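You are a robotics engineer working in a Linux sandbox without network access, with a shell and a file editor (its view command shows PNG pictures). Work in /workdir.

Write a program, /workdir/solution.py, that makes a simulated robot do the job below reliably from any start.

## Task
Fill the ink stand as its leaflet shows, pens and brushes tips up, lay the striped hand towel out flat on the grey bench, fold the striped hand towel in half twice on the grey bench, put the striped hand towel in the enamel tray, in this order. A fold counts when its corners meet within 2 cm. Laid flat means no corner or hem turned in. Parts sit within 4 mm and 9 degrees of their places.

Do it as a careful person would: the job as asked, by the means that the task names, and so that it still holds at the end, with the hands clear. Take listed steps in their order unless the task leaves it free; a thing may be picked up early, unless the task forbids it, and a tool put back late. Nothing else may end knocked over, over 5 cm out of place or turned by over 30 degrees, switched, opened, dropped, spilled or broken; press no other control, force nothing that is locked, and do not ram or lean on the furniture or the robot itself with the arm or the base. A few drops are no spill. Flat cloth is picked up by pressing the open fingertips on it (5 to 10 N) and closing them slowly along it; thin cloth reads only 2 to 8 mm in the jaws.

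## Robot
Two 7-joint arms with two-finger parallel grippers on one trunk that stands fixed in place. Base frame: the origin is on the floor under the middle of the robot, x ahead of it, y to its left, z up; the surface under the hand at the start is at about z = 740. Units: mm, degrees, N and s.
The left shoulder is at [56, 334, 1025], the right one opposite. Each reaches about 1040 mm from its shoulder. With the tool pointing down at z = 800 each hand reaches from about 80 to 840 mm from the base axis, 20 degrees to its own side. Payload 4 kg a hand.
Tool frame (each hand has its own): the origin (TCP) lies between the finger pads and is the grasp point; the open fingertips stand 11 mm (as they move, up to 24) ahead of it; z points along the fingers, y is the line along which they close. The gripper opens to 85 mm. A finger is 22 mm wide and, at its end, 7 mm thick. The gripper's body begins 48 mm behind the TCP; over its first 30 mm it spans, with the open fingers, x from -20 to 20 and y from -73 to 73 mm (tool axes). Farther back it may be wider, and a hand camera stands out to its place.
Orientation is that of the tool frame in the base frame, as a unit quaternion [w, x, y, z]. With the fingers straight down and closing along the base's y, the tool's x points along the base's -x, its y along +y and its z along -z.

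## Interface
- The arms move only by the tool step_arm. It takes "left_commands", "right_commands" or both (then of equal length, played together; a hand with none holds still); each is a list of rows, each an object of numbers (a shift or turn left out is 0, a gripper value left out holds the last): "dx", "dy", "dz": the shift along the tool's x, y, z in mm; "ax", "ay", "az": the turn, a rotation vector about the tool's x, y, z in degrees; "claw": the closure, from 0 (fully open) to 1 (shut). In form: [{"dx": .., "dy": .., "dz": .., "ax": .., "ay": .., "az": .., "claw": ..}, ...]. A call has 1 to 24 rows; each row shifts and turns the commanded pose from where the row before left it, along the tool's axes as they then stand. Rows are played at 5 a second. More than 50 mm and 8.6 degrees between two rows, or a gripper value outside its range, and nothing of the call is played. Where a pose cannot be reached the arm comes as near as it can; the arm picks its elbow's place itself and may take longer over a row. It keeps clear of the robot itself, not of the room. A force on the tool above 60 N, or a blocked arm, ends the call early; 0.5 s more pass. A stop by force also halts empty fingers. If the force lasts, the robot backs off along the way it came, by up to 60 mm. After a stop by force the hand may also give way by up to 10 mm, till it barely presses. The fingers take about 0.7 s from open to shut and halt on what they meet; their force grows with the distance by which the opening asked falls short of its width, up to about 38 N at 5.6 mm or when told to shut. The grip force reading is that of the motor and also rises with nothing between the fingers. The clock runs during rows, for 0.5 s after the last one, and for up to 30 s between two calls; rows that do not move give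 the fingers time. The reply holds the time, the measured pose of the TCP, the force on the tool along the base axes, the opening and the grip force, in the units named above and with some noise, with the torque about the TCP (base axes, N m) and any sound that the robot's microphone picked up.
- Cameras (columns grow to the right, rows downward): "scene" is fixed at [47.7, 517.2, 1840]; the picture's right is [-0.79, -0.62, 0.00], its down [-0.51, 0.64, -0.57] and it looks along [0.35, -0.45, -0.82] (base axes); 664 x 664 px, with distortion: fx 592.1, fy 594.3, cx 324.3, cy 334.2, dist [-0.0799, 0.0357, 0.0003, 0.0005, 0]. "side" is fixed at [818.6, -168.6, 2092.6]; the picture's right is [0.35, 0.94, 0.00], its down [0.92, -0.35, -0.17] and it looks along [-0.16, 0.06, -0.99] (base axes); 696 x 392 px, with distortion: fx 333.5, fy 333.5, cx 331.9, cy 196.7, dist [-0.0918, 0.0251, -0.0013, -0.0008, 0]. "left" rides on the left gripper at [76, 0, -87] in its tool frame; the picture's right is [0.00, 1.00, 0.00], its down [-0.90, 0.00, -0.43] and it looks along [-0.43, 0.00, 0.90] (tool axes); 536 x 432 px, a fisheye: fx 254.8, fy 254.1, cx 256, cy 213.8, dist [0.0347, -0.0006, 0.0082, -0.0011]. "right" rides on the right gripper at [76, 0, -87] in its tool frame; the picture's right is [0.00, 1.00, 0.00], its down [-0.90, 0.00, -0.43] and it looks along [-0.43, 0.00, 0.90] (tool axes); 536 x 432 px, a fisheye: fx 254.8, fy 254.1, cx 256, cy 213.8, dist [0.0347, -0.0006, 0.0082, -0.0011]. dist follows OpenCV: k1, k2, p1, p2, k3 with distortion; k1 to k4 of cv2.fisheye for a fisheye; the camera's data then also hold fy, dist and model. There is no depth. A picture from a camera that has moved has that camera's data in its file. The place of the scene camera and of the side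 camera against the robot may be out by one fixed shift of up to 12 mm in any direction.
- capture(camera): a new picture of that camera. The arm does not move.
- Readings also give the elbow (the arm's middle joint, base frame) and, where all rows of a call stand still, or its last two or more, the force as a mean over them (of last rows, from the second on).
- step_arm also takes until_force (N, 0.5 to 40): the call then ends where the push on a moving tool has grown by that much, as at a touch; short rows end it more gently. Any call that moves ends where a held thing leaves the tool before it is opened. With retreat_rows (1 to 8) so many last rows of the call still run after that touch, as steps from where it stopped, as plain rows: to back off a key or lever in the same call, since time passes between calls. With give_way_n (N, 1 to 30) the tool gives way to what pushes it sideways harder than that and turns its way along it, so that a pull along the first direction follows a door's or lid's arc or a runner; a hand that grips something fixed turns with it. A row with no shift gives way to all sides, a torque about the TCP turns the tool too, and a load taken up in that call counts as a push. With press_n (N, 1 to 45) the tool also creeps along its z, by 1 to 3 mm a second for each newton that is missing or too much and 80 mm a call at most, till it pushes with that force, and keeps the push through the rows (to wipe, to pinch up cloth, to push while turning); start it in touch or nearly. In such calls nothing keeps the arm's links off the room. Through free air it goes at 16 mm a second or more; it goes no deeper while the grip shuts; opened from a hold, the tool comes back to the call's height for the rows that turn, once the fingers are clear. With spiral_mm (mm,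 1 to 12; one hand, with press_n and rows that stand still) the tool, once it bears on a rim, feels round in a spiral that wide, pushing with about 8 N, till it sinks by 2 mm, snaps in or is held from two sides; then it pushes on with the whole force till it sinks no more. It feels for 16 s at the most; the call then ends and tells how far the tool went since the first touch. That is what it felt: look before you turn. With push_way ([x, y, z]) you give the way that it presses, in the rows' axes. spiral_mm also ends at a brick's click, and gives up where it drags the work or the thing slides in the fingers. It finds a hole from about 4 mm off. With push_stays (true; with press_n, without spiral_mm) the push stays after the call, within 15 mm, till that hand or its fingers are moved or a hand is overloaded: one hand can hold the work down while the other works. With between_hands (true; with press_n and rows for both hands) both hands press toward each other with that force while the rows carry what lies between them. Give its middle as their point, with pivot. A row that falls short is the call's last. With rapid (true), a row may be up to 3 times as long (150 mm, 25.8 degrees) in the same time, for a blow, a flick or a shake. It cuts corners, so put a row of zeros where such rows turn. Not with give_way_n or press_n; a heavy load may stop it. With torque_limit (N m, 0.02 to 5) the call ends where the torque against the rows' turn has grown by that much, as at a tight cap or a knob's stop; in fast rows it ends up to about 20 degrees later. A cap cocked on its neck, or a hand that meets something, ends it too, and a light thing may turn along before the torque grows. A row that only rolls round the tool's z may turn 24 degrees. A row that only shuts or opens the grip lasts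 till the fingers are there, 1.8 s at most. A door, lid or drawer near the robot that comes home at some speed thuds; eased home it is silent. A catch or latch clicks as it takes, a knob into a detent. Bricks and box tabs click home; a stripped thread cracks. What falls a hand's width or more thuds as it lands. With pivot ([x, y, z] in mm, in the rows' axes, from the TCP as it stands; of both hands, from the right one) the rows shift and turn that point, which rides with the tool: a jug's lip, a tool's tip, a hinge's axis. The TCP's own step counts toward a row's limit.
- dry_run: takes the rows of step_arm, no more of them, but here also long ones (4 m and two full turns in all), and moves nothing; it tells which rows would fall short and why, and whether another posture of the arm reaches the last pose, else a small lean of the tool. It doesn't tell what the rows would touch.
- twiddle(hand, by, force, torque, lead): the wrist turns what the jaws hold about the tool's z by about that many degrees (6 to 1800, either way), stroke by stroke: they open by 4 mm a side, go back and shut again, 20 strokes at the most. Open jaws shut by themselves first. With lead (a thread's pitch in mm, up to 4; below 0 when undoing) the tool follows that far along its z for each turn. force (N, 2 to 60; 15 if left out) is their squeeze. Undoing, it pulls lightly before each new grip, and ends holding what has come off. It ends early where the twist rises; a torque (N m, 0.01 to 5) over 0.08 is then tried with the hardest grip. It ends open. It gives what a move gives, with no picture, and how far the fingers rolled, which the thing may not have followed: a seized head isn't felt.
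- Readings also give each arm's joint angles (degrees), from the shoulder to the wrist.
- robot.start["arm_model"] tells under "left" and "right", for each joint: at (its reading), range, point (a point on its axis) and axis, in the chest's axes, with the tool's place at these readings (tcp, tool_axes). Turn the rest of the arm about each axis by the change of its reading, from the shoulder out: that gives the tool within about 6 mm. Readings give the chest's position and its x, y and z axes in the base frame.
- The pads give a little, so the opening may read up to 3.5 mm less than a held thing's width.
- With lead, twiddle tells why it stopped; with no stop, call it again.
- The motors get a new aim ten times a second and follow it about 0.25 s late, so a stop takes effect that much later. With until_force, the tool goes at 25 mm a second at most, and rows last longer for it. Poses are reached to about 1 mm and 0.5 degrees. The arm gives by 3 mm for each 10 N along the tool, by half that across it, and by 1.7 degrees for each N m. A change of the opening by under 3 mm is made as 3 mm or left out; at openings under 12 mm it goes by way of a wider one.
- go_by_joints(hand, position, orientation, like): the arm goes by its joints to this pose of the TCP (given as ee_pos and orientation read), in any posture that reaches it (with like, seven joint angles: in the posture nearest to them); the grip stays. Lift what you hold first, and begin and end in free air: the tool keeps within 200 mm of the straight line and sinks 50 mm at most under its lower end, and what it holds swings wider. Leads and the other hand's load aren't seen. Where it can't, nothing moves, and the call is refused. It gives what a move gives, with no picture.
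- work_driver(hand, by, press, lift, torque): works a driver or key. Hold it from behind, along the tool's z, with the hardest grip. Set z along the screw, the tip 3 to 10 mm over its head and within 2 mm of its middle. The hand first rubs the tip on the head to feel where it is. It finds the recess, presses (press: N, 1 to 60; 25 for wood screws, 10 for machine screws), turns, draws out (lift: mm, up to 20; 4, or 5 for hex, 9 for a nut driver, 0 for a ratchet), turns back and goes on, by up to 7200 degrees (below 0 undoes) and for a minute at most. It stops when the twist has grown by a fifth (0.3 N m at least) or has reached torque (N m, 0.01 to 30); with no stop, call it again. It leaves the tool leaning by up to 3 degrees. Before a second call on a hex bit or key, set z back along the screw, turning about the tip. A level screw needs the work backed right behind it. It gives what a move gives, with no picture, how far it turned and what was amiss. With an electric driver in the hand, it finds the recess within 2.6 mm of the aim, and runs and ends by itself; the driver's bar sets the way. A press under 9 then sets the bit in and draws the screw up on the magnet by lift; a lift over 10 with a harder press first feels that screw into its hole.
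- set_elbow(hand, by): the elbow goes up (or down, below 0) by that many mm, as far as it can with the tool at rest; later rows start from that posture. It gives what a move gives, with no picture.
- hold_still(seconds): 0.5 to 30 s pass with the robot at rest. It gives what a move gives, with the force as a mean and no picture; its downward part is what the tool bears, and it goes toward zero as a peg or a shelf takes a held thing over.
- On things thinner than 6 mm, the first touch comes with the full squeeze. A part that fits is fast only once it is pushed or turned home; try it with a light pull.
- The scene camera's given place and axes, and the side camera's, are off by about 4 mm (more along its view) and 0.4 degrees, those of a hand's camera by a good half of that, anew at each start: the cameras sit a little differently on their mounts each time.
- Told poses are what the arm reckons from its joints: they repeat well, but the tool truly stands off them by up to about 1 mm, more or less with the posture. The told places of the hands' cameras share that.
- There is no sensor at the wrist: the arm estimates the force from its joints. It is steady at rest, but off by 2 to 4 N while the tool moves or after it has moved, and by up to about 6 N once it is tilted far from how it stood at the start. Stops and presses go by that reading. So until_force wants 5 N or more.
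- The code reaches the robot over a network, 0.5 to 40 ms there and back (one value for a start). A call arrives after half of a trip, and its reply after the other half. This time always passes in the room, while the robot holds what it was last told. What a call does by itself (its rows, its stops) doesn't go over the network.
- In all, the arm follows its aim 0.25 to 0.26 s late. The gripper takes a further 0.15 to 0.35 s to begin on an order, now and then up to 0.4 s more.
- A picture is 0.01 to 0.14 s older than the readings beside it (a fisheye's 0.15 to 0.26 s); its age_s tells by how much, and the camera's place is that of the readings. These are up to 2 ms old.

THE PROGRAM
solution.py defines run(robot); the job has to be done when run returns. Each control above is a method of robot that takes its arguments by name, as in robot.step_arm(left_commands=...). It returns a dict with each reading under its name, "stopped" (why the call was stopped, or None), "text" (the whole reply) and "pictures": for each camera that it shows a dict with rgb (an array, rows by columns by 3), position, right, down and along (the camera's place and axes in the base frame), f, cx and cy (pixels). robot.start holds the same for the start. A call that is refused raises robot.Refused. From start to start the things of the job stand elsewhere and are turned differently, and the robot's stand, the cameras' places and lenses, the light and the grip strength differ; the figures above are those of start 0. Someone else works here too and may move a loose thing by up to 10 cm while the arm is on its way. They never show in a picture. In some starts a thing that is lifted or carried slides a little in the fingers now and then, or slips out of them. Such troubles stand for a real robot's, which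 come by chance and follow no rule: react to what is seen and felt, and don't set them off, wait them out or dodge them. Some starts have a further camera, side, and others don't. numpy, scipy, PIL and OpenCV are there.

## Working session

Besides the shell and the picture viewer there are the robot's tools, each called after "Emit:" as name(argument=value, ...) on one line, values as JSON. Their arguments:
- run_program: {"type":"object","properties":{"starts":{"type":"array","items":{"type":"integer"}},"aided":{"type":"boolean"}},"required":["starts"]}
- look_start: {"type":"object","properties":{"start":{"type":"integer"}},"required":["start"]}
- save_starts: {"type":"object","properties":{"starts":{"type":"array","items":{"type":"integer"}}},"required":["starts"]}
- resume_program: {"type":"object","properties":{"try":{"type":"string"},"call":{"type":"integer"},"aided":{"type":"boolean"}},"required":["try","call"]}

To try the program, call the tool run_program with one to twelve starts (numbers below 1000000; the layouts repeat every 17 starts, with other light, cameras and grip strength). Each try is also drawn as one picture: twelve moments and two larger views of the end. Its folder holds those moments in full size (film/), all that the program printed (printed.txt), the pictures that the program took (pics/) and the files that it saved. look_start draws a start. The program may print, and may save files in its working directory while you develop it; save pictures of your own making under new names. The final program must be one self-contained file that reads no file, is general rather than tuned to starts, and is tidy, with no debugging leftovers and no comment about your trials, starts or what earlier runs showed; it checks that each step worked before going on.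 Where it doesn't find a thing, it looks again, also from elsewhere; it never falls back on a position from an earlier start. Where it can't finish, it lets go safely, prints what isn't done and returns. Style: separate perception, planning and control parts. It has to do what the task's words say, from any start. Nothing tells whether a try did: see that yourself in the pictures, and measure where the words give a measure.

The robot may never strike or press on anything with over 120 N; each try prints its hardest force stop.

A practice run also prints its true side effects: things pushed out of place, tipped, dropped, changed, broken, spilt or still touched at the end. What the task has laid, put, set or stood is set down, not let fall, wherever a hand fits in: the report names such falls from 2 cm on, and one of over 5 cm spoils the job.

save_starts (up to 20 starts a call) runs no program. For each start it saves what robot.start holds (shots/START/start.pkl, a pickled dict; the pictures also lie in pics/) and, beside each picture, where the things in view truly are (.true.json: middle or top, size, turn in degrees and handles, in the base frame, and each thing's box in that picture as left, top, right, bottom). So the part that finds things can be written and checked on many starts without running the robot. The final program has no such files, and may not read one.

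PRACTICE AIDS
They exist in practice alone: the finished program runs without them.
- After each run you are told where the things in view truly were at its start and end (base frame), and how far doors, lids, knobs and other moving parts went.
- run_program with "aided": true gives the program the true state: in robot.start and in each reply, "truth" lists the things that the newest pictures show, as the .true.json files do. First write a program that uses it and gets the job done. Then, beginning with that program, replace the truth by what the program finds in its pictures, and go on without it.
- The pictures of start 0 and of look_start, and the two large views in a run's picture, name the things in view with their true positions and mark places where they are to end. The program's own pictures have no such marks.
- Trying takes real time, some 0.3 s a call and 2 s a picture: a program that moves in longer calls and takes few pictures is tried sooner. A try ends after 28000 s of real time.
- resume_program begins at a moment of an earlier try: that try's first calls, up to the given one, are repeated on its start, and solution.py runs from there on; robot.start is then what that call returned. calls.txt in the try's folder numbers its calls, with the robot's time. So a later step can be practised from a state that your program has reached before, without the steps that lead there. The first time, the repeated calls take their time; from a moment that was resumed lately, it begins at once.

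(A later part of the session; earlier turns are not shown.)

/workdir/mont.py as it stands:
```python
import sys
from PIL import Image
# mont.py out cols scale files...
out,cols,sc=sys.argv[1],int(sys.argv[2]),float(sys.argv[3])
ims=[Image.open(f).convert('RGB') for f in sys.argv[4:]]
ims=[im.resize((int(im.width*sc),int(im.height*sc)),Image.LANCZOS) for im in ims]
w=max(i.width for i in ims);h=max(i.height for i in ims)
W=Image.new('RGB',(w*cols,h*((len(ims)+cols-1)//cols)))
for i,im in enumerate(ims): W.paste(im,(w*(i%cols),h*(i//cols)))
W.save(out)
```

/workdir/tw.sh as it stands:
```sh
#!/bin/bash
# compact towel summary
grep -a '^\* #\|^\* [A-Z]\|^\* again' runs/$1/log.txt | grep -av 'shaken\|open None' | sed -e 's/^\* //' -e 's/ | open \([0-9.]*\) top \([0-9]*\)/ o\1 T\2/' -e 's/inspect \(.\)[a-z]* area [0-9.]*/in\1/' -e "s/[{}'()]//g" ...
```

```bash
cd /workdir; cat src/e1_work.py src/e4_job.py src/d_hands.py src/y4.py src/z_log.py
```

```text
class Unfinished(Exception):
    """A step of the job could not be done."""


class Worker:
    """Looking and moving about over the bench, for all steps of the job."""

    PARKED = {"left": Pose(np.array([380.0, 490.0, 1080.0]), tool_axes(-20.0)),
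              "right": Pose(np.array([420.0, -390.0, 1080.0]), tool_axes(15.0))}

    def __init__(self, robot):
        self.hands = Hands(robot)
        self.mount_error = {hand: np.zeros(6) for hand in HANDS}
        self.bench_tone = {hand: None for hand in HANDS}
        self.scene = None

    def look(self, hand):
        """A picture is a little older than its readings, so the arm first comes to rest."""
        hands = self.hands
        hands.rest()
        view = View(hands.picture(hand), hands.pose(hand), hands.opening(hand), self.mount_error[hand], self.bench_tone[hand])
        if self.bench_tone[hand] is None:
            self.bench_tone[hand] = view.bench_tone
        return view

    def reach(self, hand, goal, relief, load=None, opening=None, then=()):
        """Go up as far as the things on the way ask for, across, and down; tell whether the hand arrived.

        Where that, or the poses to come in `then`, would strain the arm, it crosses by its joints into a better posture.
        """
        hands, arm = self.hands, self.hands.arms[hand]
        points = hand_points(85.0) if load is None else np.vstack([hand_points(40.0), load])
        for higher in (0.0, 110.0, None):
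            start = hands.aim[hand]
            level = crossing_level(hand, start, goal, relief, points)
            crossing = [pose.at_height(level) for pose in (start, goal) if pose.point[2] < level]
            strain = arm.strain(hands.joints(hand), path_through(hand, [start, *crossing, goal, *then]), relief.wall)
            if strain <= 0.0:
                return hands.move(hand, *crossing, goal, opening=opening) is None
            swing = None if higher is None else swing_route(arm, hands.joints(hand), start, [goal, *then], level + higher, relief, points)
            note("strain", hand, strain, swing and swing.strain, swing and swing.joints)
            if swing is None or swing.strain > strain - 2.0:
                break
            if swing.leaving.point[2] > start.point[2] + 1.0:
                hands.move(hand, swing.leaving)
            if hands.swing(hand, swing.arrival, swing.joints):
                return hands.move(hand, goal, opening=opening) is None
        if strain > 18.0 or crossing and hands.move(hand, *crossing, opening=opening):
            return False
        return hands.move(hand, goal, opening=opening) is None

    def make_way_for(self, hand, relief):
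        other = "left" if hand == "right" else "right"
        if np.linalg.norm(self.hands.aim[other].point - self.PARKED[other].point) > 20.0:
            self.reach(other, self.PARKED[other], relief)

    def travel(self, hand, goal, relief, load=None, opening=None, then=()):
        """Move one hand with the other out of its way."""
        self.make_way_for(hand, relief)
        return self.reach(hand, goal, relief, load, opening, then)

    def look_down(self, hand, point, height, relief, **options):
        pose = viewpoint(hand, relief, point, height, **options)
        if pose is None:
            return None
        load = options.get("load")
        return self.look(hand) if self.travel(hand, pose, relief, load, opening=85.0 if load is None else None) else None

    def survey(self, aside=0.0):
        """Look over the whole bench from three places; `aside` shifts them for another try."""
        relief = Relief(self.scene)
        left, right, middle = (camera_above(hand, (x + 0.4 * aside, y + aside), 440.0, 0.0, 15.0)
                               for hand, x, y in (("left", 480.0, 280.0), ("right", 480.0, -350.0), ("right", 490.0, -70.0)))
        self.reach("right", right, relief, opening=85.0)
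        self.reach("left", left, relief, opening=85.0)
        views = [self.look("left"), self.look("right")]
        self.travel("right", middle, relief)
        views.append(self.look("right"))
        self.scene = read_scene(views, self.scene)

    def pinch(self, tools, opening, inward, layered):
        """Press the open fingertips on the cloth and close them slowly, with a level shift `inward` for each hand; tell whether all hold it.

        Where the cloth lies `layered` they press harder, so that the lower layers come along.
        """
        hands, press = self.hands, 15.0 if layered else 9.0
        hands.follow({hand: [tool] for hand, tool in tools.items()}, until_force=10.0)
        hands.stay(tools, 5, press_n=press)
        last = 14.0 if layered else 0.0
        openings = [*np.linspace(opening, last, int((opening - last) / 6.1) + 2)[1:], *[0.0] * layered]
        paths = {hand: [hands.aim[hand].shifted(at(inward[hand], 0.0) * (1.0 - width / opening)) for width in openings] for hand in tools}
        hands.play(paths, openings, press_n=press)
        if not layered and max(hands.opening(hand) for hand in tools) > 4.5:
            hands.stay(tools, 4, opening=0.0, press_n=3.0)
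        hands.follow({hand: [hands.aim[hand].shifted(UP * 12.0)] for hand in tools})
        hands.forget_press(tools)
        return all(map(self.has_cloth, tools))

    def has_cloth(self, hand):
        return 0.5 < self.hands.opening(hand) < 30.0

    def unpinch(self, names, opening):
        """The reverse of a pinch, from just above the ground: the fingertips spread the ridge out again."""
        hands = self.hands
        hands.follow({hand: [hands.aim[hand].shifted(-UP * 14.0)] for hand in names}, until_force=7.0)
        hands.stay(names, 3, press_n=7.0)
        openings = np.linspace(16.0, opening, int(opening / 8.0))
        hands.play({hand: [hands.aim[hand]] * len(openings) for hand in names}, openings, press_n=7.0)
        hands.follow({hand: [hands.aim[hand].shifted(UP * 50.0)] for hand in names})
        hands.forget_press(names)

    def stand_back(self):
        """Leave both hands open and clear of everything; what one still holds is first lowered till it rests."""
        hands = self.hands
        for hand in HANDS:
            if 0.5 < hands.opening(hand) < 45.0 and hands.grip_force(hand) > 2.5:
                hands.move(hand, hands.aim[hand].at_height(BENCH_Z + 20.0), until_force=6.0)
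                hands.stay([hand], 3, opening=hands.opening(hand) + 15.0)
        for hand in HANDS:
            self.reach(hand, self.PARKED[hand], Relief(self.scene))


def put_towel_away(worker):
    """Lay the towel out, fold it and put it in the tray. After a fold that went wrong it is laid out anew."""
    work = TowelWork(worker)
    for _ in range(5):
        if Folder(work).run(Spreader(work).run()):
            return
        note("again")
        work.give_up_holds()
    raise Unfinished("the towel does not lie folded in the tray")


def run(robot):
    worker = Worker(robot)
    filler = StandFiller(worker)
    steps = [("fill the ink stand", filler.run),
             ("lay out the towel, fold it twice and put it in the tray", lambda: put_towel_away(worker)),
             ("see that the ink stand is still filled", filler.fill)]
    try:
        worker.survey()
        while steps:
            steps[0][1]()
            del steps[0]
    except (Unfinished, robot.Refused) as trouble:
        print(f"Stopped, {trouble}. Not done: " + "; ".join(name for name, _ in steps) + ".")
    worker.stand_back()
# --------------------------------------------------------------------------------------
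# Control: the arms
# --------------------------------------------------------------------------------------

class Hands:
    """Plays paths of tool poses on the arms and keeps track of the commanded poses."""

    ROWS_PER_CALL = 24

    def __init__(self, robot):
        self.robot = robot
        self.reading = robot.start
        self.arms = {hand: Arm(robot.start, hand) for hand in HANDS}
        self.aim = {hand: self.pose(hand) for hand in HANDS}

    def pose(self, hand):
        w, x, y, z = self.reading[hand + "_orientation"]
        return Pose(np.array(self.reading[hand + "_ee_pos"], float), Rotation.from_quat([x, y, z, w]).as_matrix())

    def joints(self, hand):
        return np.array(self.reading[hand + "_joint angles"], float)

    def opening(self, hand):
        return float(self.reading[hand + "_gripper_width"])

    def grip_force(self, hand):
        return float(self.reading[hand + "_grasp_force"])

    def picture(self, camera):
        return self.robot.capture(camera=camera)["pictures"][camera]

    def rest(self, seconds=0.5):
        self.reading = {**self.reading, **self.robot.hold_still(seconds=seconds)}

    def forget_press(self, hands):
        """After a press the commanded pose is not known; in free air it is the measured one."""
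        for hand in hands:
            self.aim[hand] = Pose(self.pose(hand).point, self.aim[hand].axes)

    def swing(self, hand, goal, joints):
        """Go by the joints into a posture, in as many parts as keep each near a straight line; tell whether it got there."""
        arm, first = self.arms[hand], self.joints(hand)
        bulge = np.linalg.norm(arm.links((first + joints) / 2)[0].point - (self.aim[hand].point + goal.point) / 2)
        parts = 1 + int(np.sqrt(bulge / 95.0))
        for part in range(1, parts + 1):
            like = first + (joints - first) * part / parts
            pose = goal if part == parts else arm.links(like)[0]
            x, y, z, w = Rotation.from_matrix(pose.axes).as_quat().tolist()
            try:
                reply = self.robot.go_by_joints(hand=hand, position=pose.point.tolist(), orientation=[w, x, y, z], like=like.tolist())
            except self.robot.Refused:
                return False
            self.reading = {**self.reading, **reply}
            self.aim[hand] = self.pose(hand)
            if reply["stopped"]:
                return False
        return True

    def play(self, paths, openings=None, **options):
        """Play one pose per row for each hand in `paths`; return why it stopped, or None."""
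        length = len(next(iter(paths.values())))
        for first in range(0, length, self.ROWS_PER_CALL):
            commands = {}
            for hand, path in paths.items():
                rows = []
                for index in range(first, min(length, first + self.ROWS_PER_CALL)):
                    last, pose = self.aim[hand], path[index]
                    swing = Rotation.from_matrix(last.axes.T @ pose.axes).as_rotvec(degrees=True)
                    row = dict(zip(("dx", "dy", "dz", "ax", "ay", "az"), map(float, [*last.local(pose.point), *swing])))
                    if openings is not None:
                        row["claw"] = float(np.clip(1.0 - openings[index] / 85.0, 0.0, 1.0))
                    rows.append(row)
                    self.aim[hand] = pose
                commands[hand + "_commands"] = rows
            self.reading = self.robot.step_arm(**commands, **options)
            stopped = self.reading["stopped"] or ("out of reach" if "out of reach" in self.reading["text"] else None)
            for hand in paths:
                if stopped:
                    self.aim[hand] = self.pose(hand)
                elif "press_n" in options:
                    self.aim[hand] = Pose(self.pose(hand).point, self.aim[hand].axes)
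            if stopped:
                return stopped
        return None

    def follow(self, routes, step=45.0, opening=None, **options):
        """Go through waypoints in straight lines; the hands pass theirs at the same time."""
        paths = {hand: [] for hand in routes}
        last = dict(self.aim)
        for waypoints in zip(*routes.values()):
            goals = dict(zip(routes, waypoints))
            rows = max(rows_needed(hand, last[hand], goals[hand], step) for hand in routes)
            for hand in routes:
                paths[hand] += line_of(hand, last[hand], goals[hand], rows)
            last.update(goals)
        length = len(next(iter(paths.values())))
        return self.play(paths, None if opening is None else [opening] * length, **options)

    def move(self, hand, *waypoints, **options):
        return self.follow({hand: waypoints}, **options)

    def stay(self, hands, rows, opening=None, **options):
        paths = {hand: [self.aim[hand]] * rows for hand in hands}
        return self.play(paths, None if opening is None else [opening] * rows, **options)


LIMIT=520
def run(robot):
    global SPY
    SPY=robot=Spy(robot); W=robot.worker=Worker(robot)
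    try:
        work=TowelWork(W); W.scene.seated=set(PARTS); work.settle(); log('* place',work.place.point,work.place.yaw,W.scene.front)
        for _ in range(3):
            flat=Spreader(work).run(); log('* FLAT')
            if Folder(work).run(flat): log('* DONE'); break
            log('* REDO'); work.give_up_holds()
    except Unfinished as e: log('* UNFINISHED',e)
    except TimeoutError: log('* LIMIT')
    except Exception:
        import traceback; log('* CRASH', traceback.format_exc())
import sys as _sys, os as _os, re as _re, pickle as _pickle, time as _time
np.set_printoptions(precision=1, suppress=True, linewidth=220)
_logf = open('log.txt', 'w', buffering=1)
_print = print
def log(*a): _print(*a, file=_logf)
try: RUN, START = [int(a) for a in _re.findall(r'\d+', _os.path.basename(_os.getcwd()))[:2]]
except Exception: RUN = START = 0
LIMIT = 700
class Spy:
    def __init__(s, robot):
        if 'arm_model' not in robot.start: robot.start.update({k: v for k, v in _pickle.load(open('/workdir/shots/%d/start.pkl' % (START % 17), 'rb')).items() if k in ('arm_model',)})
        s.r = robot; s.start = robot.start; s.Refused = robot.Refused; s.n = 0; s.T = {}; s.last = robot.start; s.note(robot.start); s.t0 = _time.time()
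    def note(s, o):
        for t in o.get('truth') or []: s.T[t['name']] = t
    def step_arm(s, **k):
        if s.last['t'] - s.start['t'] > LIMIT: raise TimeoutError('limit')
        o = s.r.step_arm(**k); s.n += 1; s.note(o); s.last = o
        opt = {a: (np.round(np.asarray(b, float), 2).tolist()) for a, b in k.items() if not a.endswith('_commands')}
        for h in HANDS:
            if h + '_commands' in k:
                ex = [l[:110] for l in o['text'].split('\n') if ('out of reach' in l or 'first touch' in l or 'sound' in l or 'short' in l or 'clear of' in l)]
                el = o[h + '_elbow']; s.wall = s.T['grey bench']['top'][1] - 590 if 'grey bench' in s.T else -9999
                if 'passed its' in (o['stopped'] or '') or 'block' in (o['stopped'] or ''): ex.append('STOP %s %s %s' % (np.array(o[h + '_joint angles']), el, o['stopped']))
                if el[2] < 1000 or el[1] < s.wall + 130: ex.append('ELBOW %s' % el)
                log('  #%d t%.0f %s' % (s.n, o['t'], h[0].upper()), len(k[h + '_commands']), np.array(o[h + '_ee_pos']), 'w%.1f g%.0f' % (o[h + '_gripper_width'], o[h + '_grasp_force']), 'F', np.array(o[h + '_wrist_force']), opt or '', (o['stopped'] or '')[8:90], *ex)
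        return o
    def capture(s, camera):
        o = s.r.capture(camera=camera); s.n += 1; s.note(o)
        rec = {k: v for k, v in s.last.items() if k.endswith(('_pos', '_orientation', '_width', 'angles'))}
        rec['truth'] = o.get('truth'); rec['tag'] = _sys._getframe(3).f_code.co_name + '<' + _sys._getframe(4).f_code.co_name; W = getattr(s, 'worker', None)
        if W and camera in HANDS: rec['mount'] = W.mount_error[camera]; rec['bench'] = W.bench_tone[camera]
        _pickle.dump(rec, open('cap%03d.pkl' % s.n, 'wb'))
        log('  #%d cap' % s.n, camera, rec['tag'], 'wall %.0f' % (_time.time() - s.t0))
        return o
    def __getattr__(s, n):
        f = getattr(s.r, n)
        def g(**k):
            try: o = f(**k)
            except s.Refused as e: log('* REFUSED', n, str(e)[:300]); raise
            s.n += 1; s.note(o); s.last = {**s.last, **o}
            if n != 'hold_still': log('  #%d t%.0f' % (s.n, o.get('t', 0)), n, k.get('hand'), np.array(k.get('like', [])), np.array(o.get('%s_joint angles' % k.get('hand'), [])), o.get('stopped'))
            return o
        return g

def note(what, *a):
    T = SPY.T; out = []; part = None
    if sys_caller() in ('TowelWork', 'Spreader', 'Folder'): return towel_note(what, *a)
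    for x in a:
        if isinstance(x, Part): part = x; out.append(x.colour)
        elif isinstance(x, Pose):
            t = T.get(part.name if part else 'ink stand')
            c = x.place(UP * part.shape.height / 2) if part else x.point - UP * 13
            out.append('%s yaw %.1f tilt %.0f' % (c, x.yaw, tilt_of(x)))
            if t: out.append('ERR %s %.1f' % (c - t['centre'], wrap(x.yaw - t['yaw'], 90)))
        elif isinstance(x, np.ndarray): out.append(np.array2string(x, precision=2))
        elif isinstance(x, float): out.append('%.2f' % x)
        else: out.append(x)
    if what == 'examine': out.append('c%.2f' % getattr(fit_part, 'miss', 0))
    if part and what in ('touch', 'spiral', 'seated', 'not seated', 'sight') and part.name in T and 'ink stand' in T:
        t, st = T[part.name], T['ink stand']; F = level_frame(st['centre'], SEAT_Z + part.shape.height / 2, st['yaw'] + 90)
        out.append('TRUE off %s yaw %d tilt %d stand %s %s' % (F.local(t['centre']) - at(part.seat, 0), t['yaw'] - st['yaw'], t['tilt'], st['centre'][:2], st['yaw']))
    log('*', what, *out)

def sys_caller(): return type(_sys._getframe(2).f_locals.get('self')).__name__
def towel_note(what, *a):
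    t = SPY.T.get('striped hand towel', {}); c = np.array(t.get('own_corners', np.zeros((4, 3))), float); out = []
    for x in a:
        if isinstance(x, Cloth):
            out.append('area %.2f' % (x.area / TOWEL_LENGTH / TOWEL_WIDTH)); cl = x
        elif isinstance(x, list) and x and isinstance(x[0], Corner):
            for k in x[:5]:
                d = np.linalg.norm(c[:, :2] - k.point, axis=1); i = d.argmin()
                if k.score > 0.4: out.append('%s%.2f h%.0f f%.0f %s' % ('S' if k.striped else 'C', k.score, k.height, k.free, 'c%d:%.0f' % (i, d[i]) if d[i] < 25 else 'FALSE'))
        elif isinstance(x, Pose): out.append('%s %.1f' % (x.point[:2], x.yaw))
        elif isinstance(x, float): out.append('%.1f' % x)
        elif what == 'open' and isinstance(x, list): out.append(' '.join(''.join('+' if q > 0 else '-' for q in k) for k in x))
        else: out.append(x)
    if what in ('inspect', 'fold seen', 'trail'):
        im = draw_cloth(cl, a[2] if what == 'inspect' else [], c); cv2.imwrite('i%03d.jpg' % SPY.n, im[..., ::-1])
    if what.startswith('fold'): out.append('meet %s' % np.array([np.linalg.norm(c[i] - c[j]) for i, j in ((0, 3), (1, 2), (0, 1), (2, 3), (0, 2), (1, 3))]).astype(int))
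    if what in ('open', 'slid') or what == 'fold plan': out.append('diag %d' % (np.linalg.norm(c[0] - c[2]) - np.linalg.norm(c[1] - c[3])))
    if what.startswith('fold s') or what == 'fold dragged': out.append('y %s' % c[:, 1].astype(int))
    if what in ('released', 'slid') or what.startswith('fold'): out.append('x %s' % (c[:, 0] - SPY.worker.scene.front).astype(int))
    if what == 'took':
        for h in a[0]:
            d = np.linalg.norm(c - tip_of(SPY.worker.hands.pose(h)), axis=1); out.append('%s->c%d:%.0f' % (h[0], d.argmin(), d.min()))
    log('*', '#%d t%.0f' % (SPY.n, SPY.last['t']), what, *out, '| open', t.get('lies_open'), 'top %.0f' % (t.get('top_z', 0) - 740), 'z', (c[:, 2] - 740).astype(int))
def draw_cloth(C, corners, truth):
    t = C.plan.tones; g = t[..., 0] - (t[..., 1] + t[..., 2]) / 3
    im = np.ascontiguousarray(np.uint8(np.clip(np.exp(np.stack([g + t[..., 1], g, g + t[..., 2]], -1)) * 125, 0, 255))); P = C.plan; q = lambda p: tuple(int(round(a)) for a in P.cells(p))
    for p in C.outline()[::3]: im[q(p)[1], q(p)[0]] = (255, 255, 0)
    corners = [c for c in corners if c.score > 0.4]
    for c in corners:
        col = (255, 0, 0) if c.striped else (0, 200, 0)
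        cv2.line(im, q(c.point), q(c.point + c.long * 40), col, 1); cv2.line(im, q(c.point), q(c.point + c.short * 20), col, 1)
    for i, p in enumerate(truth): cv2.circle(im, q(C.view.on_level(C.view.project(np.array(p)), P.z)), 5, [(255, 0, 0), (0, 160, 0), (255, 0, 255), (0, 0, 0)][i], 2)
    im = np.ascontiguousarray(im[::-1, ::-1]); H, W = im.shape[:2]
    for c in corners: u, v = q(c.point); cv2.putText(im, '%d h%d' % (c.score * 100, c.height), (W - u + 5, H - v - 5), 0, 0.55, (255, 255, 0), 1)
    im = np.ascontiguousarray(im[40:-40, 60:-60]); cv2.putText(im, '%d #%d' % (START, SPY.n), (5, 20), 0, 0.7, (255, 255, 255), 2)
    return im
```

```bash
cd /workdir; tail -25 runs/058_start11/log.txt | cut -c1-220; echo; tail -12 runs/058_start28/log.txt | cut -c1-220; echo; tail -12 runs/058_start66/log.txt | cut -c1-220
```

```text
  #96 t187 L 3 [173.6  69.4 828.4] w34.0 g0 F [ 2.4  1.1 -2.7]  
  #96 t187 R 3 [ 184.6 -277.2  825.7] w34.4 g0 F [ 0.3  0.1 -3.1]  
* #96 t187 released x [-21 -36 -44  56] | open 0.32 top -655 z [-734 -665 -693 -739]
  #97 t191 L 12 [ 382.   490.5 1081.9] w34.0 g0 F [ 2.6 -0.4 -1.9]  
  #98 t195 R 16 [ 277.6 -174.7  987.8] w84.7 g0 F [-0.4 -1.4 -0.6]  
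  #100 cap right inspect<find wall 603
  #101 t197 R 2 [278.1 -84.8 986.8] w84.7 g0 F [ 0.8 -0.7 -1.5]  
  #103 cap right inspect<find wall 611
* CRASH Traceback (most recent call last):
  File "solution.py", line 2893, in run
    flat=Spreader(work).run(); log('* FLAT')
  File "solution.py", line 2497, in run
    cloth, corners = work.find()
                     ~~~~~~~~~^^
  File "solution.py", line 2360, in find
    cloth, corners = self.inspect("right", middle if distance(middle, self.place.point) > 70.0 else self.place.point[:2])
                     ~~~~~~~~~~~~^^^^^^^^^^^^^^^^^^^^^^^^^^^^^^^^^^^^^^^^^^^^^^^^^^^^^^^^^^^^^^^^^^^^^^^^^^^^^^^^^^^^^^^^
  File "solution.py", line 2399, in inspect
    corners = [seen_twice(first, second, corner) for first, second in zip(cloths, cloths[::-1]) for corner in first.corners()]
                                                                                                              ~~~~~~~~~~~~~^^
  File "solution.py", line 994, in corners
    for index in np.flatnonzero((bend > -0.62) & (bend == ndimage.maximum_filter1d(bend, 21, mode="wrap")) & convex):
                                ~~~~~~~~~~~~~~~~~~~~~~~~~~~~~~~~~~~~~~~~~~~~~~~~~~~~~~~~~~~~~~~~~~~~~~~~~~~^~~~~~~~
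TypeError: ufunc 'bitwise_and' not supported for the input types, and the inputs could not be safely coerced to any supported types according to the casting rule ''safe''


    note("inspect", hand, cloths[-1], corners)
    ~~~~^^^^^^^^^^^^^^^^^^^^^^^^^^^^^^^^^^^^^^
  File "solution.py", line 2832, in note
    if sys_caller() in ('TowelWork', 'Spreader', 'Folder'): return towel_note(what, *a)
                                                                   ~~~~~~~~~~^^^^^^^^^^
  File "solution.py", line 2864, in towel_note
    im = draw_cloth(cl, a[2] if what == 'inspect' else [], c); cv2.imwrite('i%03d.jpg' % SPY.n, im[..., ::-1])
  File "solution.py", line 2883, in draw_cloth
    for c in corners: u, v = q(c.point); cv2.putText(im, '%d h%d' % (c.score * 100, c.height), (W - u + 5, H - v - 5), 0, 0.55, (255, 255, 0), 1)
                                                         ~~~~~~~~~^~~~~~~~~~~~~~~~~~~~~~~~~~~
ValueError: cannot convert float NaN to integer


                     ~~~~~~~~~^^
  File "solution.py", line 2360, in find
    cloth, corners = self.inspect("right", middle if distance(middle, self.place.point) > 70.0 else self.place.point[:2])
                     ~~~~~~~~~~~~^^^^^^^^^^^^^^^^^^^^^^^^^^^^^^^^^^^^^^^^^^^^^^^^^^^^^^^^^^^^^^^^^^^^^^^^^^^^^^^^^^^^^^^^
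  File "solution.py", line 2399, in inspect
    corners = [seen_twice(first, second, corner) for first, second in zip(cloths, cloths[::-1]) for corner in first.corners()]
                                                                                                              ~~~~~~~~~~~~~^^
  File "solution.py", line 994, in corners
    for index in np.flatnonzero((bend > -0.62) & (bend == ndimage.maximum_filter1d(bend, 21, mode="wrap")) & convex):
                                ~~~~~~~~~~~~~~~~~~~~~~~~~~~~~~~~~~~~~~~~~~~~~~~~~~~~~~~~~~~~~~~~~~~~~~~~~~~^~~~~~~~
TypeError: ufunc 'bitwise_and' not supported for the input types, and the inputs could not be safely coerced to any supported types according to the casting rule ''safe''
```

```bash
cd /workdir; grep -a -n "#8[3-9] \|#9[0-6] " runs/058_start11/log.txt | cut -c1-200; echo; W=150 ./tw.sh 058_start66; ls runs/058_start11 runs/058_start11/film
```

```text
89:  #83 t165 L 1 [293.  -48.2 776.9] w3.2 g23 F [ 2.8  0.6 -1.1]  
90:* #83 t165 took {'left': (3.2, (50.0, 1.0))} l->c2:13 | open 0.37 top 78 z [ 1 11  4 49]
91:  #84 t168 L 12 [ 326.8   41.4 1049.6] w3.2 g23 F [ 3.9  0.4 -1.8]  
92:  #84 t168 R 12 [ 325.9 -251.1 1048.3] w2.5 g23 F [ 0.7 -1.  -1.6]  
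93:  #86 t172 L 14 [ 327.4   68.9 1049. ] w3.2 g23 F [ 1.9 -1.3 -2. ] {'until_force': 6.0} in row 8 (right hand): the force on the tool changed by as much as was asked; the 
94:  #86 t172 R 14 [ 325.8 -279.3 1048.5] w2.5 g22 F [ 0.8  3.1 -1.1] {'until_force': 6.0} in row 8 (right hand): the force on the tool changed by as much as was asked; the 
95:* #86 t172 stretched 342.1 | open 0.11 top 302 z [ 79 135 274 277]
96:  #87 t172 L 1 [ 325.8   50.4 1048. ] w3.2 g23 F [ 5.1  1.2 -0.4]  
97:  #87 t172 R 1 [ 326.  -258.2 1048.1] w2.5 g23 F [ 0.3 -0.3 -0.2]  
98:  #88 t176 L 8 [ 326.2   50.3 1048.2] w3.2 g23 F [ 2.7  0.8 -0.9] {'rapid': 1.0} 
99:  #88 t176 R 8 [ 325.3 -258.1 1048. ] w2.5 g22 F [-0.2 -0.7 -1.2] {'rapid': 1.0} 
100:* #88 t176 shaken | open 0.3 top 301 z [ 95 133 270 278]
101:  #89 t180 L 18 [284.9  69.  857.6] w3.2 g23 F [ 4.1  0.7 -0.8]  
102:  #89 t180 R 18 [ 284.8 -276.7  857.3] w2.5 g22 F [ 1.5  0.7 -0.8]  
103:  #91 cap left trails_open<lay_over_edge wall 559
104:* #91 t181 trail left area 0.27 True [100, 109, 117] | open 0.52 top 111 z [ 1  5 81 84]
105:  #93 cap right trails_open<lay_over_edge wall 563
106:* #93 t182 trail right area 0.29 True [149, 140, 129] | open 0.52 top 111 z [ 1  5 81 84]
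107:  #94 t184 L 6 [173.4  69.7 778.2] w3.2 g22 F [ 4.1  0.4 -0.3]  
108:  #94 t184 R 6 [ 183.2 -277.5  775.4] w2.5 g22 F [ 0.8  2.5 -0.2]  
109:  #95 t186 L 4 [173.5  69.7 778.3] w34.0 g0 F [4.5 1.8 0. ]  
110:  #95 t186 R 4 [ 184.1 -277.6  775.6] w34.4 g0 F [-0.3  1.  -0.8]  
111:  #96 t187 L 3 [173.6  69.4 828.4] w34.0 g0 F [ 2.4  1.1 -2.7]  
112:  #96 t187 R 3 [ 184.6 -277.2  825.7] w34.4 g0 F [ 0.3  0.1 -3.1]  
113:* #96 t187 released x [-21 -36 -44  56] | open 0.32 top -655 z [-734 -665 -693 -739]

#17 t28 inr S0.98 h0 f40 c0:4 o0.26 T58 z [3 1 47 38]
#23 t40 took right: 2.5, 40.0, 1.0 r->c0:17
#32 t65 inl C0.93 h3 f78 c1:2 o0.51 T79 z [59 1 2 1]
#38 t81 took left: 2.5, 78.0, 1.0 l->c1:20
#41 t87 stretched 327
#46 t97 trail l True [159, 190, 166]
#48 t98 trail r True [194, 208, 222]
#51 t103 released x [-17 -8 185 194] o0.83 T6 z [-46 -62 1 1]
#58 t113 inr C1.00 h0 f78 c2:4 S0.95 h0 f78 c3:2 S0.70 h1 f78 c0:15 C0.69 h0 f78 c1:12 o0.83 T6 z [-45 -62 1 1]
#58 t113 open [366.2 -29. ] 1.2 ++ +- 1.0 diag 23
#64 t124 slid diag 10 x [27 8 265 278] o1.0 T5 z [1 1 1 1]
#71 t134 inr C0.98 h0 f78 c2:2 S0.94 h5 f78 c0:4 S0.93 h0 f78 c3:4 C0.93 h0 f78 c1:3 o1.0 T5 z [1 1 1 1]
#71 t134 open [481.7 -39.4] 3.6 0.0 diag 10
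#77 t147 slid diag 5 x [19 8 246 270] o0.97 T15 z [2 1 1 1]
#84 t156 inr C0.99 h0 f50 c2:3 S0.96 h0 f78 c3:4 S0.94 h0 f78 c0:5 C0.92 h0 f78 c1:3 o0.97 T15 z [2 1 1 1]
#84 t156 open [439.8 -43.8] 3.5 ++ +- -- 0.5 diag 5
#90 t168 slid diag 9 x [21 7 259 275] o1.0 T8 z [1 1 1 1]
#97 t177 inr C0.97 h0 f78 c2:4 S0.97 h0 f78 c3:4 S0.93 h0 f78 c0:5 C0.91 h0 f78 c1:4 o1.0 T8 z [1 1 1 1]
#97 t177 open [446. -43.8] 2.9 ++ +- -+ -- 1.2 diag 9
#103 t188 slid diag -1 x [25 6 263 278] o1.0 T6 z [2 1 1 1]
#110 t196 inr C0.97 h0 f78 c2:2 S0.96 h0 f78 c3:3 S0.94 h0 f78 c0:4 C0.92 h0 f78 c1:3 o1.0 T6 z [2 1 1 1]
#110 t196 open [447.3 -43.6] 2.7 ++ +- -+ -- -0.8 diag -1
FLAT
#110 t196 fold plan [0.0, 0.0] 40.0 [485. -39.6] 0.0 7.7
#116 t213 took left: 2.5, right: 2.5 l->c1:160 r->c3:162
#119 t225 fold laid 40.0 meet [256 258 2 4 260 254] x [26 27 19 20] o0.5 T32 z [2 1 1 3]
#125 t237 fold seen area 0.49 [414.5 -34.3] -1.5 256.6 178.3 97.3 meet [256 258 2 4 260 254] y [95 93 -165 -161] x [26 27 19 20] o0.51 T7 z [2 1 1 3]
#125 t237 fold plan [0.0, 7.0] 40.0 [436. -39.6] 0.0 23.2
#133 t261 took left: 2.5, right: 3.2 l->c3:111 r->c3:196
#136 t272 fold laid 40.0 meet [6 60 125 175 169 131] x [23 -17 -48 27] o0.32 T31 z [1 -37 -6 1]
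#142 t283 fold seen area 0.32 [372.2 -51.6] 1.7 213.7 172.8 78.4 meet [6 58 126 175 169 132] y [47 -66 -107 52] x [22 -20 -48 26] o0.34 T24 z [1 -37 -
REDO
#148 t289 inr S0.96 h0 f78 X S0.86 h0 f78 c3:3 C0.83 h19 f48 X o0.34 T24 z [1 -37 -6 1]
#154 t308 took right: 3.6, 78.0, 1.0 r->c3:73
#164 t339 inl C0.99 h0 f78 c2:2 C0.60 h15 f78 X o0.35 T84 z [13 1 1 13]
#170 t356 took left: 2.5, 78.0, -1.0 l->c2:19
#173 t363 stretched 342
#178 t373 trail l False [56, 102, 86]
#188 t390 inl C0.97 h0 f78 X C0.91 h0 f78 c1:1 o0.67 T53 z [1 1 1 2]
#193 t402 took left: 2.5, 78.0, -1.0 l->c2:23
#196 t408 stretched 337
#201 t418 trail l True [172, 200, 165]
#203 t419 trail r True [191, 206, 222]
#206 t424 released x [42 131 11 35] o0.51 T8 z [7 1 5 3]
CRASH Traceback most recent call last:
runs/058_start11:
calls.txt
cap004.pkl
cap006.pkl
cap010.pkl
cap013.pkl
cap016.pkl
cap028.pkl
cap031.pkl
cap049.pkl
cap052.pkl
cap058.pkl
cap061.pkl
cap074.pkl
cap077.pkl
cap091.pkl
cap093.pkl
cap100.pkl
cap103.pkl
film
film.png
i016.jpg
i031.jpg
i052.jpg
i061.jpg
i077.jpg
i091.jpg
i093.jpg
log.txt
pics
printed.txt
solution.py

runs/058_start11/film:
00_0s.png
01_11s.png
02_29s.png
03_42s.png
04_63s.png
05_77s.png
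06_96s.png
07_109s.png
08_132s.png
09_151s.png
10_181s.png
11_198s.png
```

```bash
cd /workdir; grep -a "#19[3-9] \|#20[0-9] \|#21[0-9] " runs/058_start66/log.txt | cut -c1-200; python mont.py v/a.jpg 3 0.8 runs/058_start66/i201.jpg runs/058_start66/i203.jpg runs/058_start66/i188.jpg runs/058_start11/i091.jpg runs/058_start11/i093.jpg runs/058_start11/i077.jpg; ls runs/058_start66/film runs/058_start66/pics | tail -40
```

```text
  #193 t402 L 1 [554.6 118.  772.2] w2.5 g30 F [ 0.4  0.8 -1.4]  
* #193 t402 took {'left': (2.5, (78.0, -1.0))} l->c2:23 | open 0.63 top 53 z [1 1 1 2]
  #194 t405 L 13 [ 427.2  108.6 1049.7] w2.5 g30 F [ 0.6  0.8 -1.5]  
  #194 t405 R 13 [ 436.3 -192.  1048.1] w3.2 g31 F [-0.9  1.1  0. ]  
  #196 t408 L 14 [ 425.6  130.4 1049.6] w2.5 g30 F [ 1.8 -2.7 -1. ] {'until_force': 6.0} in row 7 (left hand): the force on the tool changed by as much as was asked; the c
  #196 t408 R 14 [ 436.7 -213.3 1047.8] w3.2 g30 F [ 1.   4.1 -0.2] {'until_force': 6.0} in row 7 (left hand): the force on the tool changed by as much as was asked; the c
* #196 t408 stretched 337.8 | open 0.16 top 300 z [196 121 245 205]
  #197 t408 L 1 [ 426.8  112.4 1048. ] w2.5 g30 F [ 0.5  0.9 -0.6]  
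  #197 t408 R 1 [ 437.  -193.3 1048.8] w3.2 g31 F [ 1.2  0.9 -0.4]  
  #198 t413 L 8 [ 426.3  112.5 1047.8] w2.5 g30 F [0.8 0.  0.7] {'rapid': 1.0} 
  #198 t413 R 8 [ 436.4 -192.2 1049. ] w3.2 g31 F [-0.4  0.7 -0.2] {'rapid': 1.0} 
* #198 t413 shaken | open 0.25 top 301 z [203 113 245 207]
  #199 t417 L 19 [393.1 131.8 857.5] w2.5 g30 F [ 1.6 -1.8 -0.1]  
  #199 t417 R 19 [ 393.6 -209.5  858.5] w3.2 g31 F [-0.2  2.6  0.1]  
  #201 cap left trails_open<lay_over_edge wall 1338
* #201 t418 trail left area 0.48 True [172, 200, 165] | open 0.27 top 110 z [ 5  1 53 18]
  #203 cap right trails_open<lay_over_edge wall 1343
* #203 t419 trail right area 0.28 True [191, 206, 222] | open 0.27 top 110 z [ 5  1 53 18]
  #204 t421 L 6 [282.1 132.1 778.2] w2.5 g30 F [ 2.2 -2.  -0.1]  
  #204 t421 R 6 [ 284.6 -209.5  778.3] w3.2 g30 F [ 1.6  2.1 -1. ]  
  #205 t423 L 4 [282.2 132.1 778.4] w34.4 g0 F [ 1.7  0.  -0.8]  
  #205 t423 R 4 [ 284.8 -210.   778.3] w34.4 g0 F [ 1.5  0.2 -0.6]  
  #206 t424 L 3 [281.6 132.1 828.3] w34.4 g0 F [ 1.4 -0.1  0.2]  
  #206 t424 R 3 [ 285.3 -209.9  828.1] w34.4 g0 F [ 0.3  0.2 -1.1]  
* #206 t424 released x [ 42 131  11  35] | open 0.51 top 8 z [7 1 5 3]
  #207 t426 L 11 [ 381.4  490.5 1081.9] w34.4 g0 F [ 0.8  0.1 -1.2]  
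  #208 t430 R 14 [ 384.1 -110.3  988.2] w85.1 g0 F [ 0.8  0.2 -2. ]  
  #210 cap right inspect<find wall 1387
  #211 t432 R 2 [385.  -19.6 987.1] w85.1 g0 F [ 2.   1.3 -1.5]  
  #213 cap right inspect<find wall 1396
089_right.json
089_right.png
102_right.json
102_right.png
105_right.json
105_right.png
117_right.json
117_right.png
120_right.json
120_right.png
132_right.json
132_right.png
135_right.json
135_right.png
153_right.json
153_right.png
173_right.json
173_right.png
176_right.json
176_right.png
179_right.json
179_right.png
195_left.json
195_left.png
198_left.json
198_left.png
214_left.json
214_left.png
221_left.json
221_left.png
224_left.json
224_left.png
239_left.json
239_left.png
241_right.json
241_right.png
248_right.json
248_right.png
251_right.json
251_right.png
```

View /workdir/v/a.jpg

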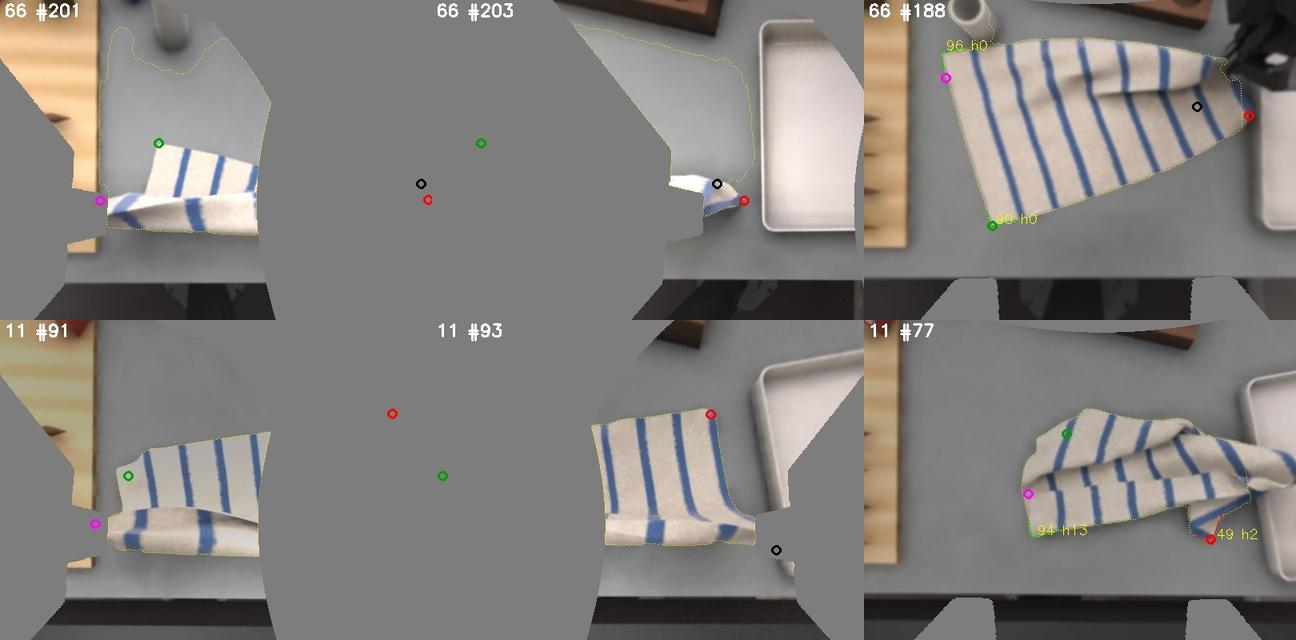

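```bash
cd /workdir; for s in 12 15 32; do echo == $s; W=125 ./tw.sh 058_start$s; done
```

```text
== 12
#16 t23 inr S0.90 h5 f78 c3:6 S0.89 h10 f48 c0:20 o0.33 T57 z [1 1 22 2]
#21 t39 took right: 2.4, 78.0, -1.0 r->c3:18
#30 t60 inl C0.64 h5 f78 c1:0 o0.44 T79 z [1 1 1 44]
#35 t72 took left: 2.4, 78.0, 1.0 l->c1:20
#38 t80 stretched 415
#49 t99 inl C0.99 h5 f78 c2:1 S0.96 h5 f78 c0:5 C0.68 h8 f78 c1:9 o0.49 T50 z [2 -95 1 19]
#54 t110 took left: 2.4, 78.0, -1.0 l->c2:19
#57 t116 stretched 337
#62 t126 trail l True [140, 142, 144]
#64 t128 trail r True [143, 144, 145]
#67 t132 released x [150 161 2 -6] o0.65 T6 z [3 1 -96 -106]
#74 t142 inr S0.97 h0 f78 c0:6 C0.93 h5 f78 c1:1 S0.90 h5 f78 c3:16 C0.70 h2 f78 c2:6 o0.65 T6 z [3 1 -96 -106]
#74 t142 open [268.1 -153.3] -1.9 ++ +- 0.2 diag 6
#81 t159 slid diag 3 x [273 273 17 16] o1.0 T6 z [2 1 1 1]
#88 t168 inr S0.98 h5 f78 c0:6 C0.95 h3 f78 c1:1 S0.91 h5 f78 c3:8 C0.90 h5 f78 c2:6 o1.0 T6 z [2 1 1 1]
#88 t168 open [384.2 -149.8] -0.1 ++ +- -+ -- -0.4 diag 3
FLAT
#88 t168 fold plan [0.0, 0.0] 40.0 [425. -149.7] 0.0 24.1
#96 t190 took left: 2.0, right: 2.4 l->c3:159 r->c0:161
#99 t202 fold laid 40.0 meet [256 258 3 4 260 254] x [22 20 29 27] o0.49 T27 z [3 2 1 2]
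#105 t213 fold seen area 0.51 [351.9 -151.6] -0.7 263.4 182.2 96.9 meet [256 258 3 4 260 254] y [-277 -275 -17 -21] x [22 20 
#105 t213 fold plan [0.0, 7.0] 40.0 [376. -149.7] 0.0 23.2
#111 t234 took left: 2.4, right: 3.2 l->c3:113 r->c3:198
#114 t244 fold laid 40.0 meet [3 29 143 118 119 142] x [27 -37 -28 28] o0.31 T44 z [4 -22 -33 2]
#120 t257 fold seen area 0.32 [311.1 -165.7] 0.4 204.3 168.0 83.5 meet [3 29 143 116 119 141] y [-64 -190 -164 -67] x [26 -37
REDO
#126 t262 inr S0.94 h5 f78 X S0.92 h3 f78 c0:6 C0.85 h18 f78 X o0.33 T44 z [4 -23 -33 3]
#133 t285 took right: 6.8, 78.0, 1.0 r->c3:79
#146 t312 inr C0.96 h8 f78 X C0.76 h16 f44 X o0.34 T45 z [1 1 1 4]
#153 t326 took right: 2.0, 78.0, -1.0 r->c2:14
#163 t350 inl S0.91 h5 f78 c3:0 S0.77 h18 f78 X o0.37 T80 z [1 1 30 1]
#168 t362 took left: 2.4, 78.0, -1.0 l->c3:25
#171 t368 stretched 352
#176 t378 trail l False [25, 86, 66]
#186 t395 inl S0.96 h11 f78 c0:0 S0.72 h2 f64 c3:1 C0.62 h13 f44 c2:8 o0.5 T51 z [3 2 3 1]
#191 t408 took left: 2.4, 78.0, -1.0 l->c0:19
#194 t415 stretched 369
#205 t435 inl S0.94 h3 f50 c0:1 C0.55 h8 f60 c2:7 o0.33 T51 z [1 3 4 2]
#214 t458 took left: 2.4, 50.0, -1.0, right: 2.0, 60.0, -1.0 l->c0:20 r->c2:18
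#217 t465 stretched 422
#230 t491 inr C0.99 h5 f78 c1:5 S0.69 h10 f78 X C0.68 h16 f78 X S0.67 h24 f32 X S0.59 h15 f36 c0:12 o0.5 T31 z [15 6 13 2]
#236 t506 took right: 2.4, 78.0, -1.0 r->c1:21
LIMIT
== 15
#16 t24 inr S0.98 h0 f36 c0:3 o0.26 T58 z [3 1 47 38]
#21 t35 took right: 2.8, 36.0, 1.0 r->c0:19
#30 t59 inl C0.98 h0 f78 c1:5 o0.33 T78 z [59 1 3 1]
#37 t78 took left: 2.5, 78.0, 1.0 l->c1:22
#40 t85 stretched 317
#45 t95 trail l True [168, 236, 173]
#47 t96 trail r True [193, 211, 231]
#50 t101 released x [-13 -1 188 193] o0.83 T7 z [-48 -59 1 6]
#57 t110 inr C1.00 h2 f78 c2:5 S0.99 h5 f78 c3:4 S0.74 h5 f78 c0:9 C0.71 h2 f78 c1:18 o0.82 T7 z [-48 -59 1 6]
#57 t110 open [366.5 -20.7] 1.0 ++ +- 1.0 diag 26
#63 t122 slid diag 9 x [21 6 263 274] o1.0 T7 z [1 1 1 6]
#70 t131 inr S0.99 h3 f78 c3:4 C0.95 h3 f78 c2:6 S0.95 h5 f78 c0:2 C0.76 h2 f78 c1:6 o1.0 T7 z [1 1 1 6]
#70 t131 open [443.7 -41.8] 2.5 ++ +- -+ -- 1.0 diag 9
#76 t143 slid diag -1 x [23 5 262 277] o1.0 T6 z [1 1 1 6]
#83 t151 inr S0.98 h3 f78 c3:5 S0.95 h5 f78 c0:3 C0.92 h0 f78 c1:5 C0.92 h0 f78 c2:5 o1.0 T6 z [1 1 1 6]
#83 t151 open [445.5 -41.2] 2.7 ++ +- -+ -- -0.9 diag -1
FLAT
#83 t151 fold plan [0.0, 0.0] 40.0 [483. -38.7] 0.0 7.7
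#92 t179 took left: 2.5, right: 2.5 l->c1:159 r->c3:162
#95 t191 fold laid 40.0 meet [256 259 2 7 261 254] x [25 26 23 24] o0.49 T31 z [2 1 1 7]
#101 t202 fold seen area 0.50 [414.3 -32.1] -0.3 259.5 180.5 97.6 meet [256 259 2 7 261 254] y [95 93 -166 -161] x [25 26 23 
#101 t202 fold plan [0.0, 7.0] 40.0 [434. -38.7] 0.0 23.2
#107 t216 took left: 30.1, right: 31.9 l->c1:120 r->c1:204
#117 t234 took left: 26.0, right: 25.7 l->c1:113 r->c3:202
#120 t244 fold laid 40.0 meet [229 236 2 10 238 227] x [20 21 34 32] o0.47 T24 z [2 1 1 6]
#126 t255 fold seen area 0.46 [416.6 -31.7] 3.4 240.4 180.6 97.0 meet [229 236 2 10 238 227] y [78 76 -160 -151] x [20 21 34 
REDO
#132 t261 inr C1.00 h5 f78 X C0.96 h0 f78 X S0.95 h8 f78 c0:4 S0.71 h10 f6 c2:4 o0.47 T24 z [2 1 1 6]
#139 t280 took left: 6.5, 78.0, -1.0, right: 2.5, 78.0, 1.0 l->c1:12 r->c2:155
#142 t285 stretched 249
#154 t308 inr C0.85 h3 f22 c2:4 S0.55 h8 f62 c0:8 o0.41 T33 z [1 1 1 8]
#160 t322 took right: 2.8, 22.0, -1.0 r->c2:15
#170 t352 inl C0.58 h13 f36 X C0.58 h13 f38 X o0.24 T82 z [1 1 62 80]
#177 t373 took left: 3.1 l->c0:112
#180 t379 stretched 266
#194 t413 inl S0.86 h8 f42 c0:3 C0.79 h0 f60 c1:6 S0.68 h8 f56 X o0.32 T80 z [2 1 60 78]
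#200 t424 took left: 2.5, 42.0, -1.0 l->c0:18
#203 t430 stretched 236
#217 t463 inl C0.81 h0 f34 c1:5 S0.77 h12 f30 c0:10 S0.63 h5 f30 c3:6 o0.37 T77 z [15 1 60 5]
#223 t480 took left: 0.0, 30.0, -1.0 l->c3:38
#231 t490 inl S0.84 h11 f30 c0:10 C0.81 h2 f78 c1:5 S0.51 h3 f26 c3:7 S0.50 h0 f34 X o0.37 T77 z [12 1 60 6]
#236 t503 took left: 3.1, 26.0, -1.0 l->c3:7
#239 t510 stretched 285
#244 t520 trail l True [180, 232, 174]
#246 t521 trail r False [-389, -389, -389]
LIMIT
== 32
#16 t26 inr S0.98 h0 f36 c0:4 o0.26 T58 z [3 1 47 38]
#22 t38 took right: 2.5, 36.0, 1.0 r->c0:22
#31 t62 inl C0.69 h16 f50 X o0.44 T81 z [60 1 2 1]
#38 t85 took left: 5.9, 50.0, -1.0 l->c2:24
#41 t92 stretched 380
#52 t112 inl C0.69 h8 f28 c2:8 o0.53 T51 z [38 1 11 1]
#57 t125 took left: 0.0 l->c2:106
#65 t133 inl C0.65 h8 f28 c2:8 o0.53 T51 z [38 1 11 1]
#71 t145 took left: 0.0 l->c2:107
#79 t153 inl C0.69 h13 f30 c2:9 o0.53 T51 z [38 1 11 1]
#84 t166 took left: 0.0 l->c2:108
#95 t182 inr C0.66 h0 f24 c2:9 o0.55 T26 z [18 1 11 1]
#101 t200 took right: 2.8 r->c2:15
#110 t224 inl S0.90 h13 f62 c0:4 S0.59 h15 f64 X o0.4 T84 z [13 1 75 4]
#116 t242 took left: 2.5, 62.0, 1.0 l->c0:19
#119 t249 stretched 384
#130 t269 inl S0.92 h8 f32 c0:4 S0.86 h18 f32 X S0.78 h31 f78 c3:1 o0.45 T60 z [1 1 57 21]
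#136 t287 took left: 2.5 l->c3:12
#139 t293 stretched 303
#144 t303 trail l True [169, 169, 167]
#146 t304 trail r True [164, 163, 163]
#149 t309 released x [169 174 -25 -19] o0.73 T12 z [1 10 -59 -74]
#156 t318 inr S0.96 h3 f78 c0:4 C0.78 h0 f78 c1:1 S0.61 h3 f78 X o0.73 T12 z [1 10 -59 -74]
#156 t318 open [351. -39.6] 4.9 3.2 diag 31
#162 t331 slid diag 16 x [269 257 5 20] o0.98 T11 z [1 10 6 5]
#169 t340 inr S0.91 h14 f78 c3:6 S0.86 h15 f78 c0:8 C0.85 h3 f78 c1:1 C0.82 h0 f78 c2:4 o0.98 T11 z [1 10 6 5]
#169 t340 open [430. -34.5] -0.9 ++ +- -+ -- 1.4 diag 16
#175 t350 slid diag 4 x [269 258 7 15] o1.0 T10 z [1 10 7 1]
#182 t359 inr S0.93 h0 f78 c0:5 C0.92 h0 f78 c2:3 C0.86 h0 f78 c1:1 S0.85 h10 f78 c3:5 o1.0 T10 z [1 10 7 1]
#182 t359 open [431.9 -36.5] -1.3 ++ +- -+ -- -0.4 diag 4
FLAT
#182 t359 fold plan [0.0, 0.0] 40.0 [479. -37.7] 0.0 24.1
#191 t387 took left: 2.5, right: 2.5 l->c2:160 r->c1:158
#194 t401 fold laid 40.0 meet [257 253 14 8 261 249] x [20 26 23 19] o0.49 T26 z [1 11 9 3]
#200 t412 fold seen area 0.49 [404.4 -36. ] 0.3 260.5 178.0 96.5 meet [258 253 14 8 262 249] y [-172 -163 90 86] x [21 26 23 
#200 t412 fold plan [0.0, 7.0] 40.0 [430. -37.7] 0.0 23.2
#206 t432 took left: 2.8, right: 2.5 l->c1:110 r->c1:190
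#209 t442 fold laid 40.0 meet [25 10 169 176 164 181] x [-31 27 23 -12] o0.35 T35 z [-57 11 1 -62]
#215 t453 fold seen area 0.33 [365. -60.7] 0.0 227.0 167.0 79.1 meet [24 10 169 176 163 181] y [-101 42 42 -119] x [-30 27 23
REDO
#221 t458 inr C0.98 h0 f78 X C0.83 h10 f78 c2:8 C0.50 h0 f54 X o0.35 T34 z [-59 11 1 -62]
#226 t474 took right: 2.5, 78.0, 1.0 r->c1:76
#236 t502 inl S0.97 h5 f78 c0:3 o0.42 T82 z [1 10 1 1]
#242 t521 took left: 2.5, 78.0, 1.0 l->c0:19
LIMIT
```

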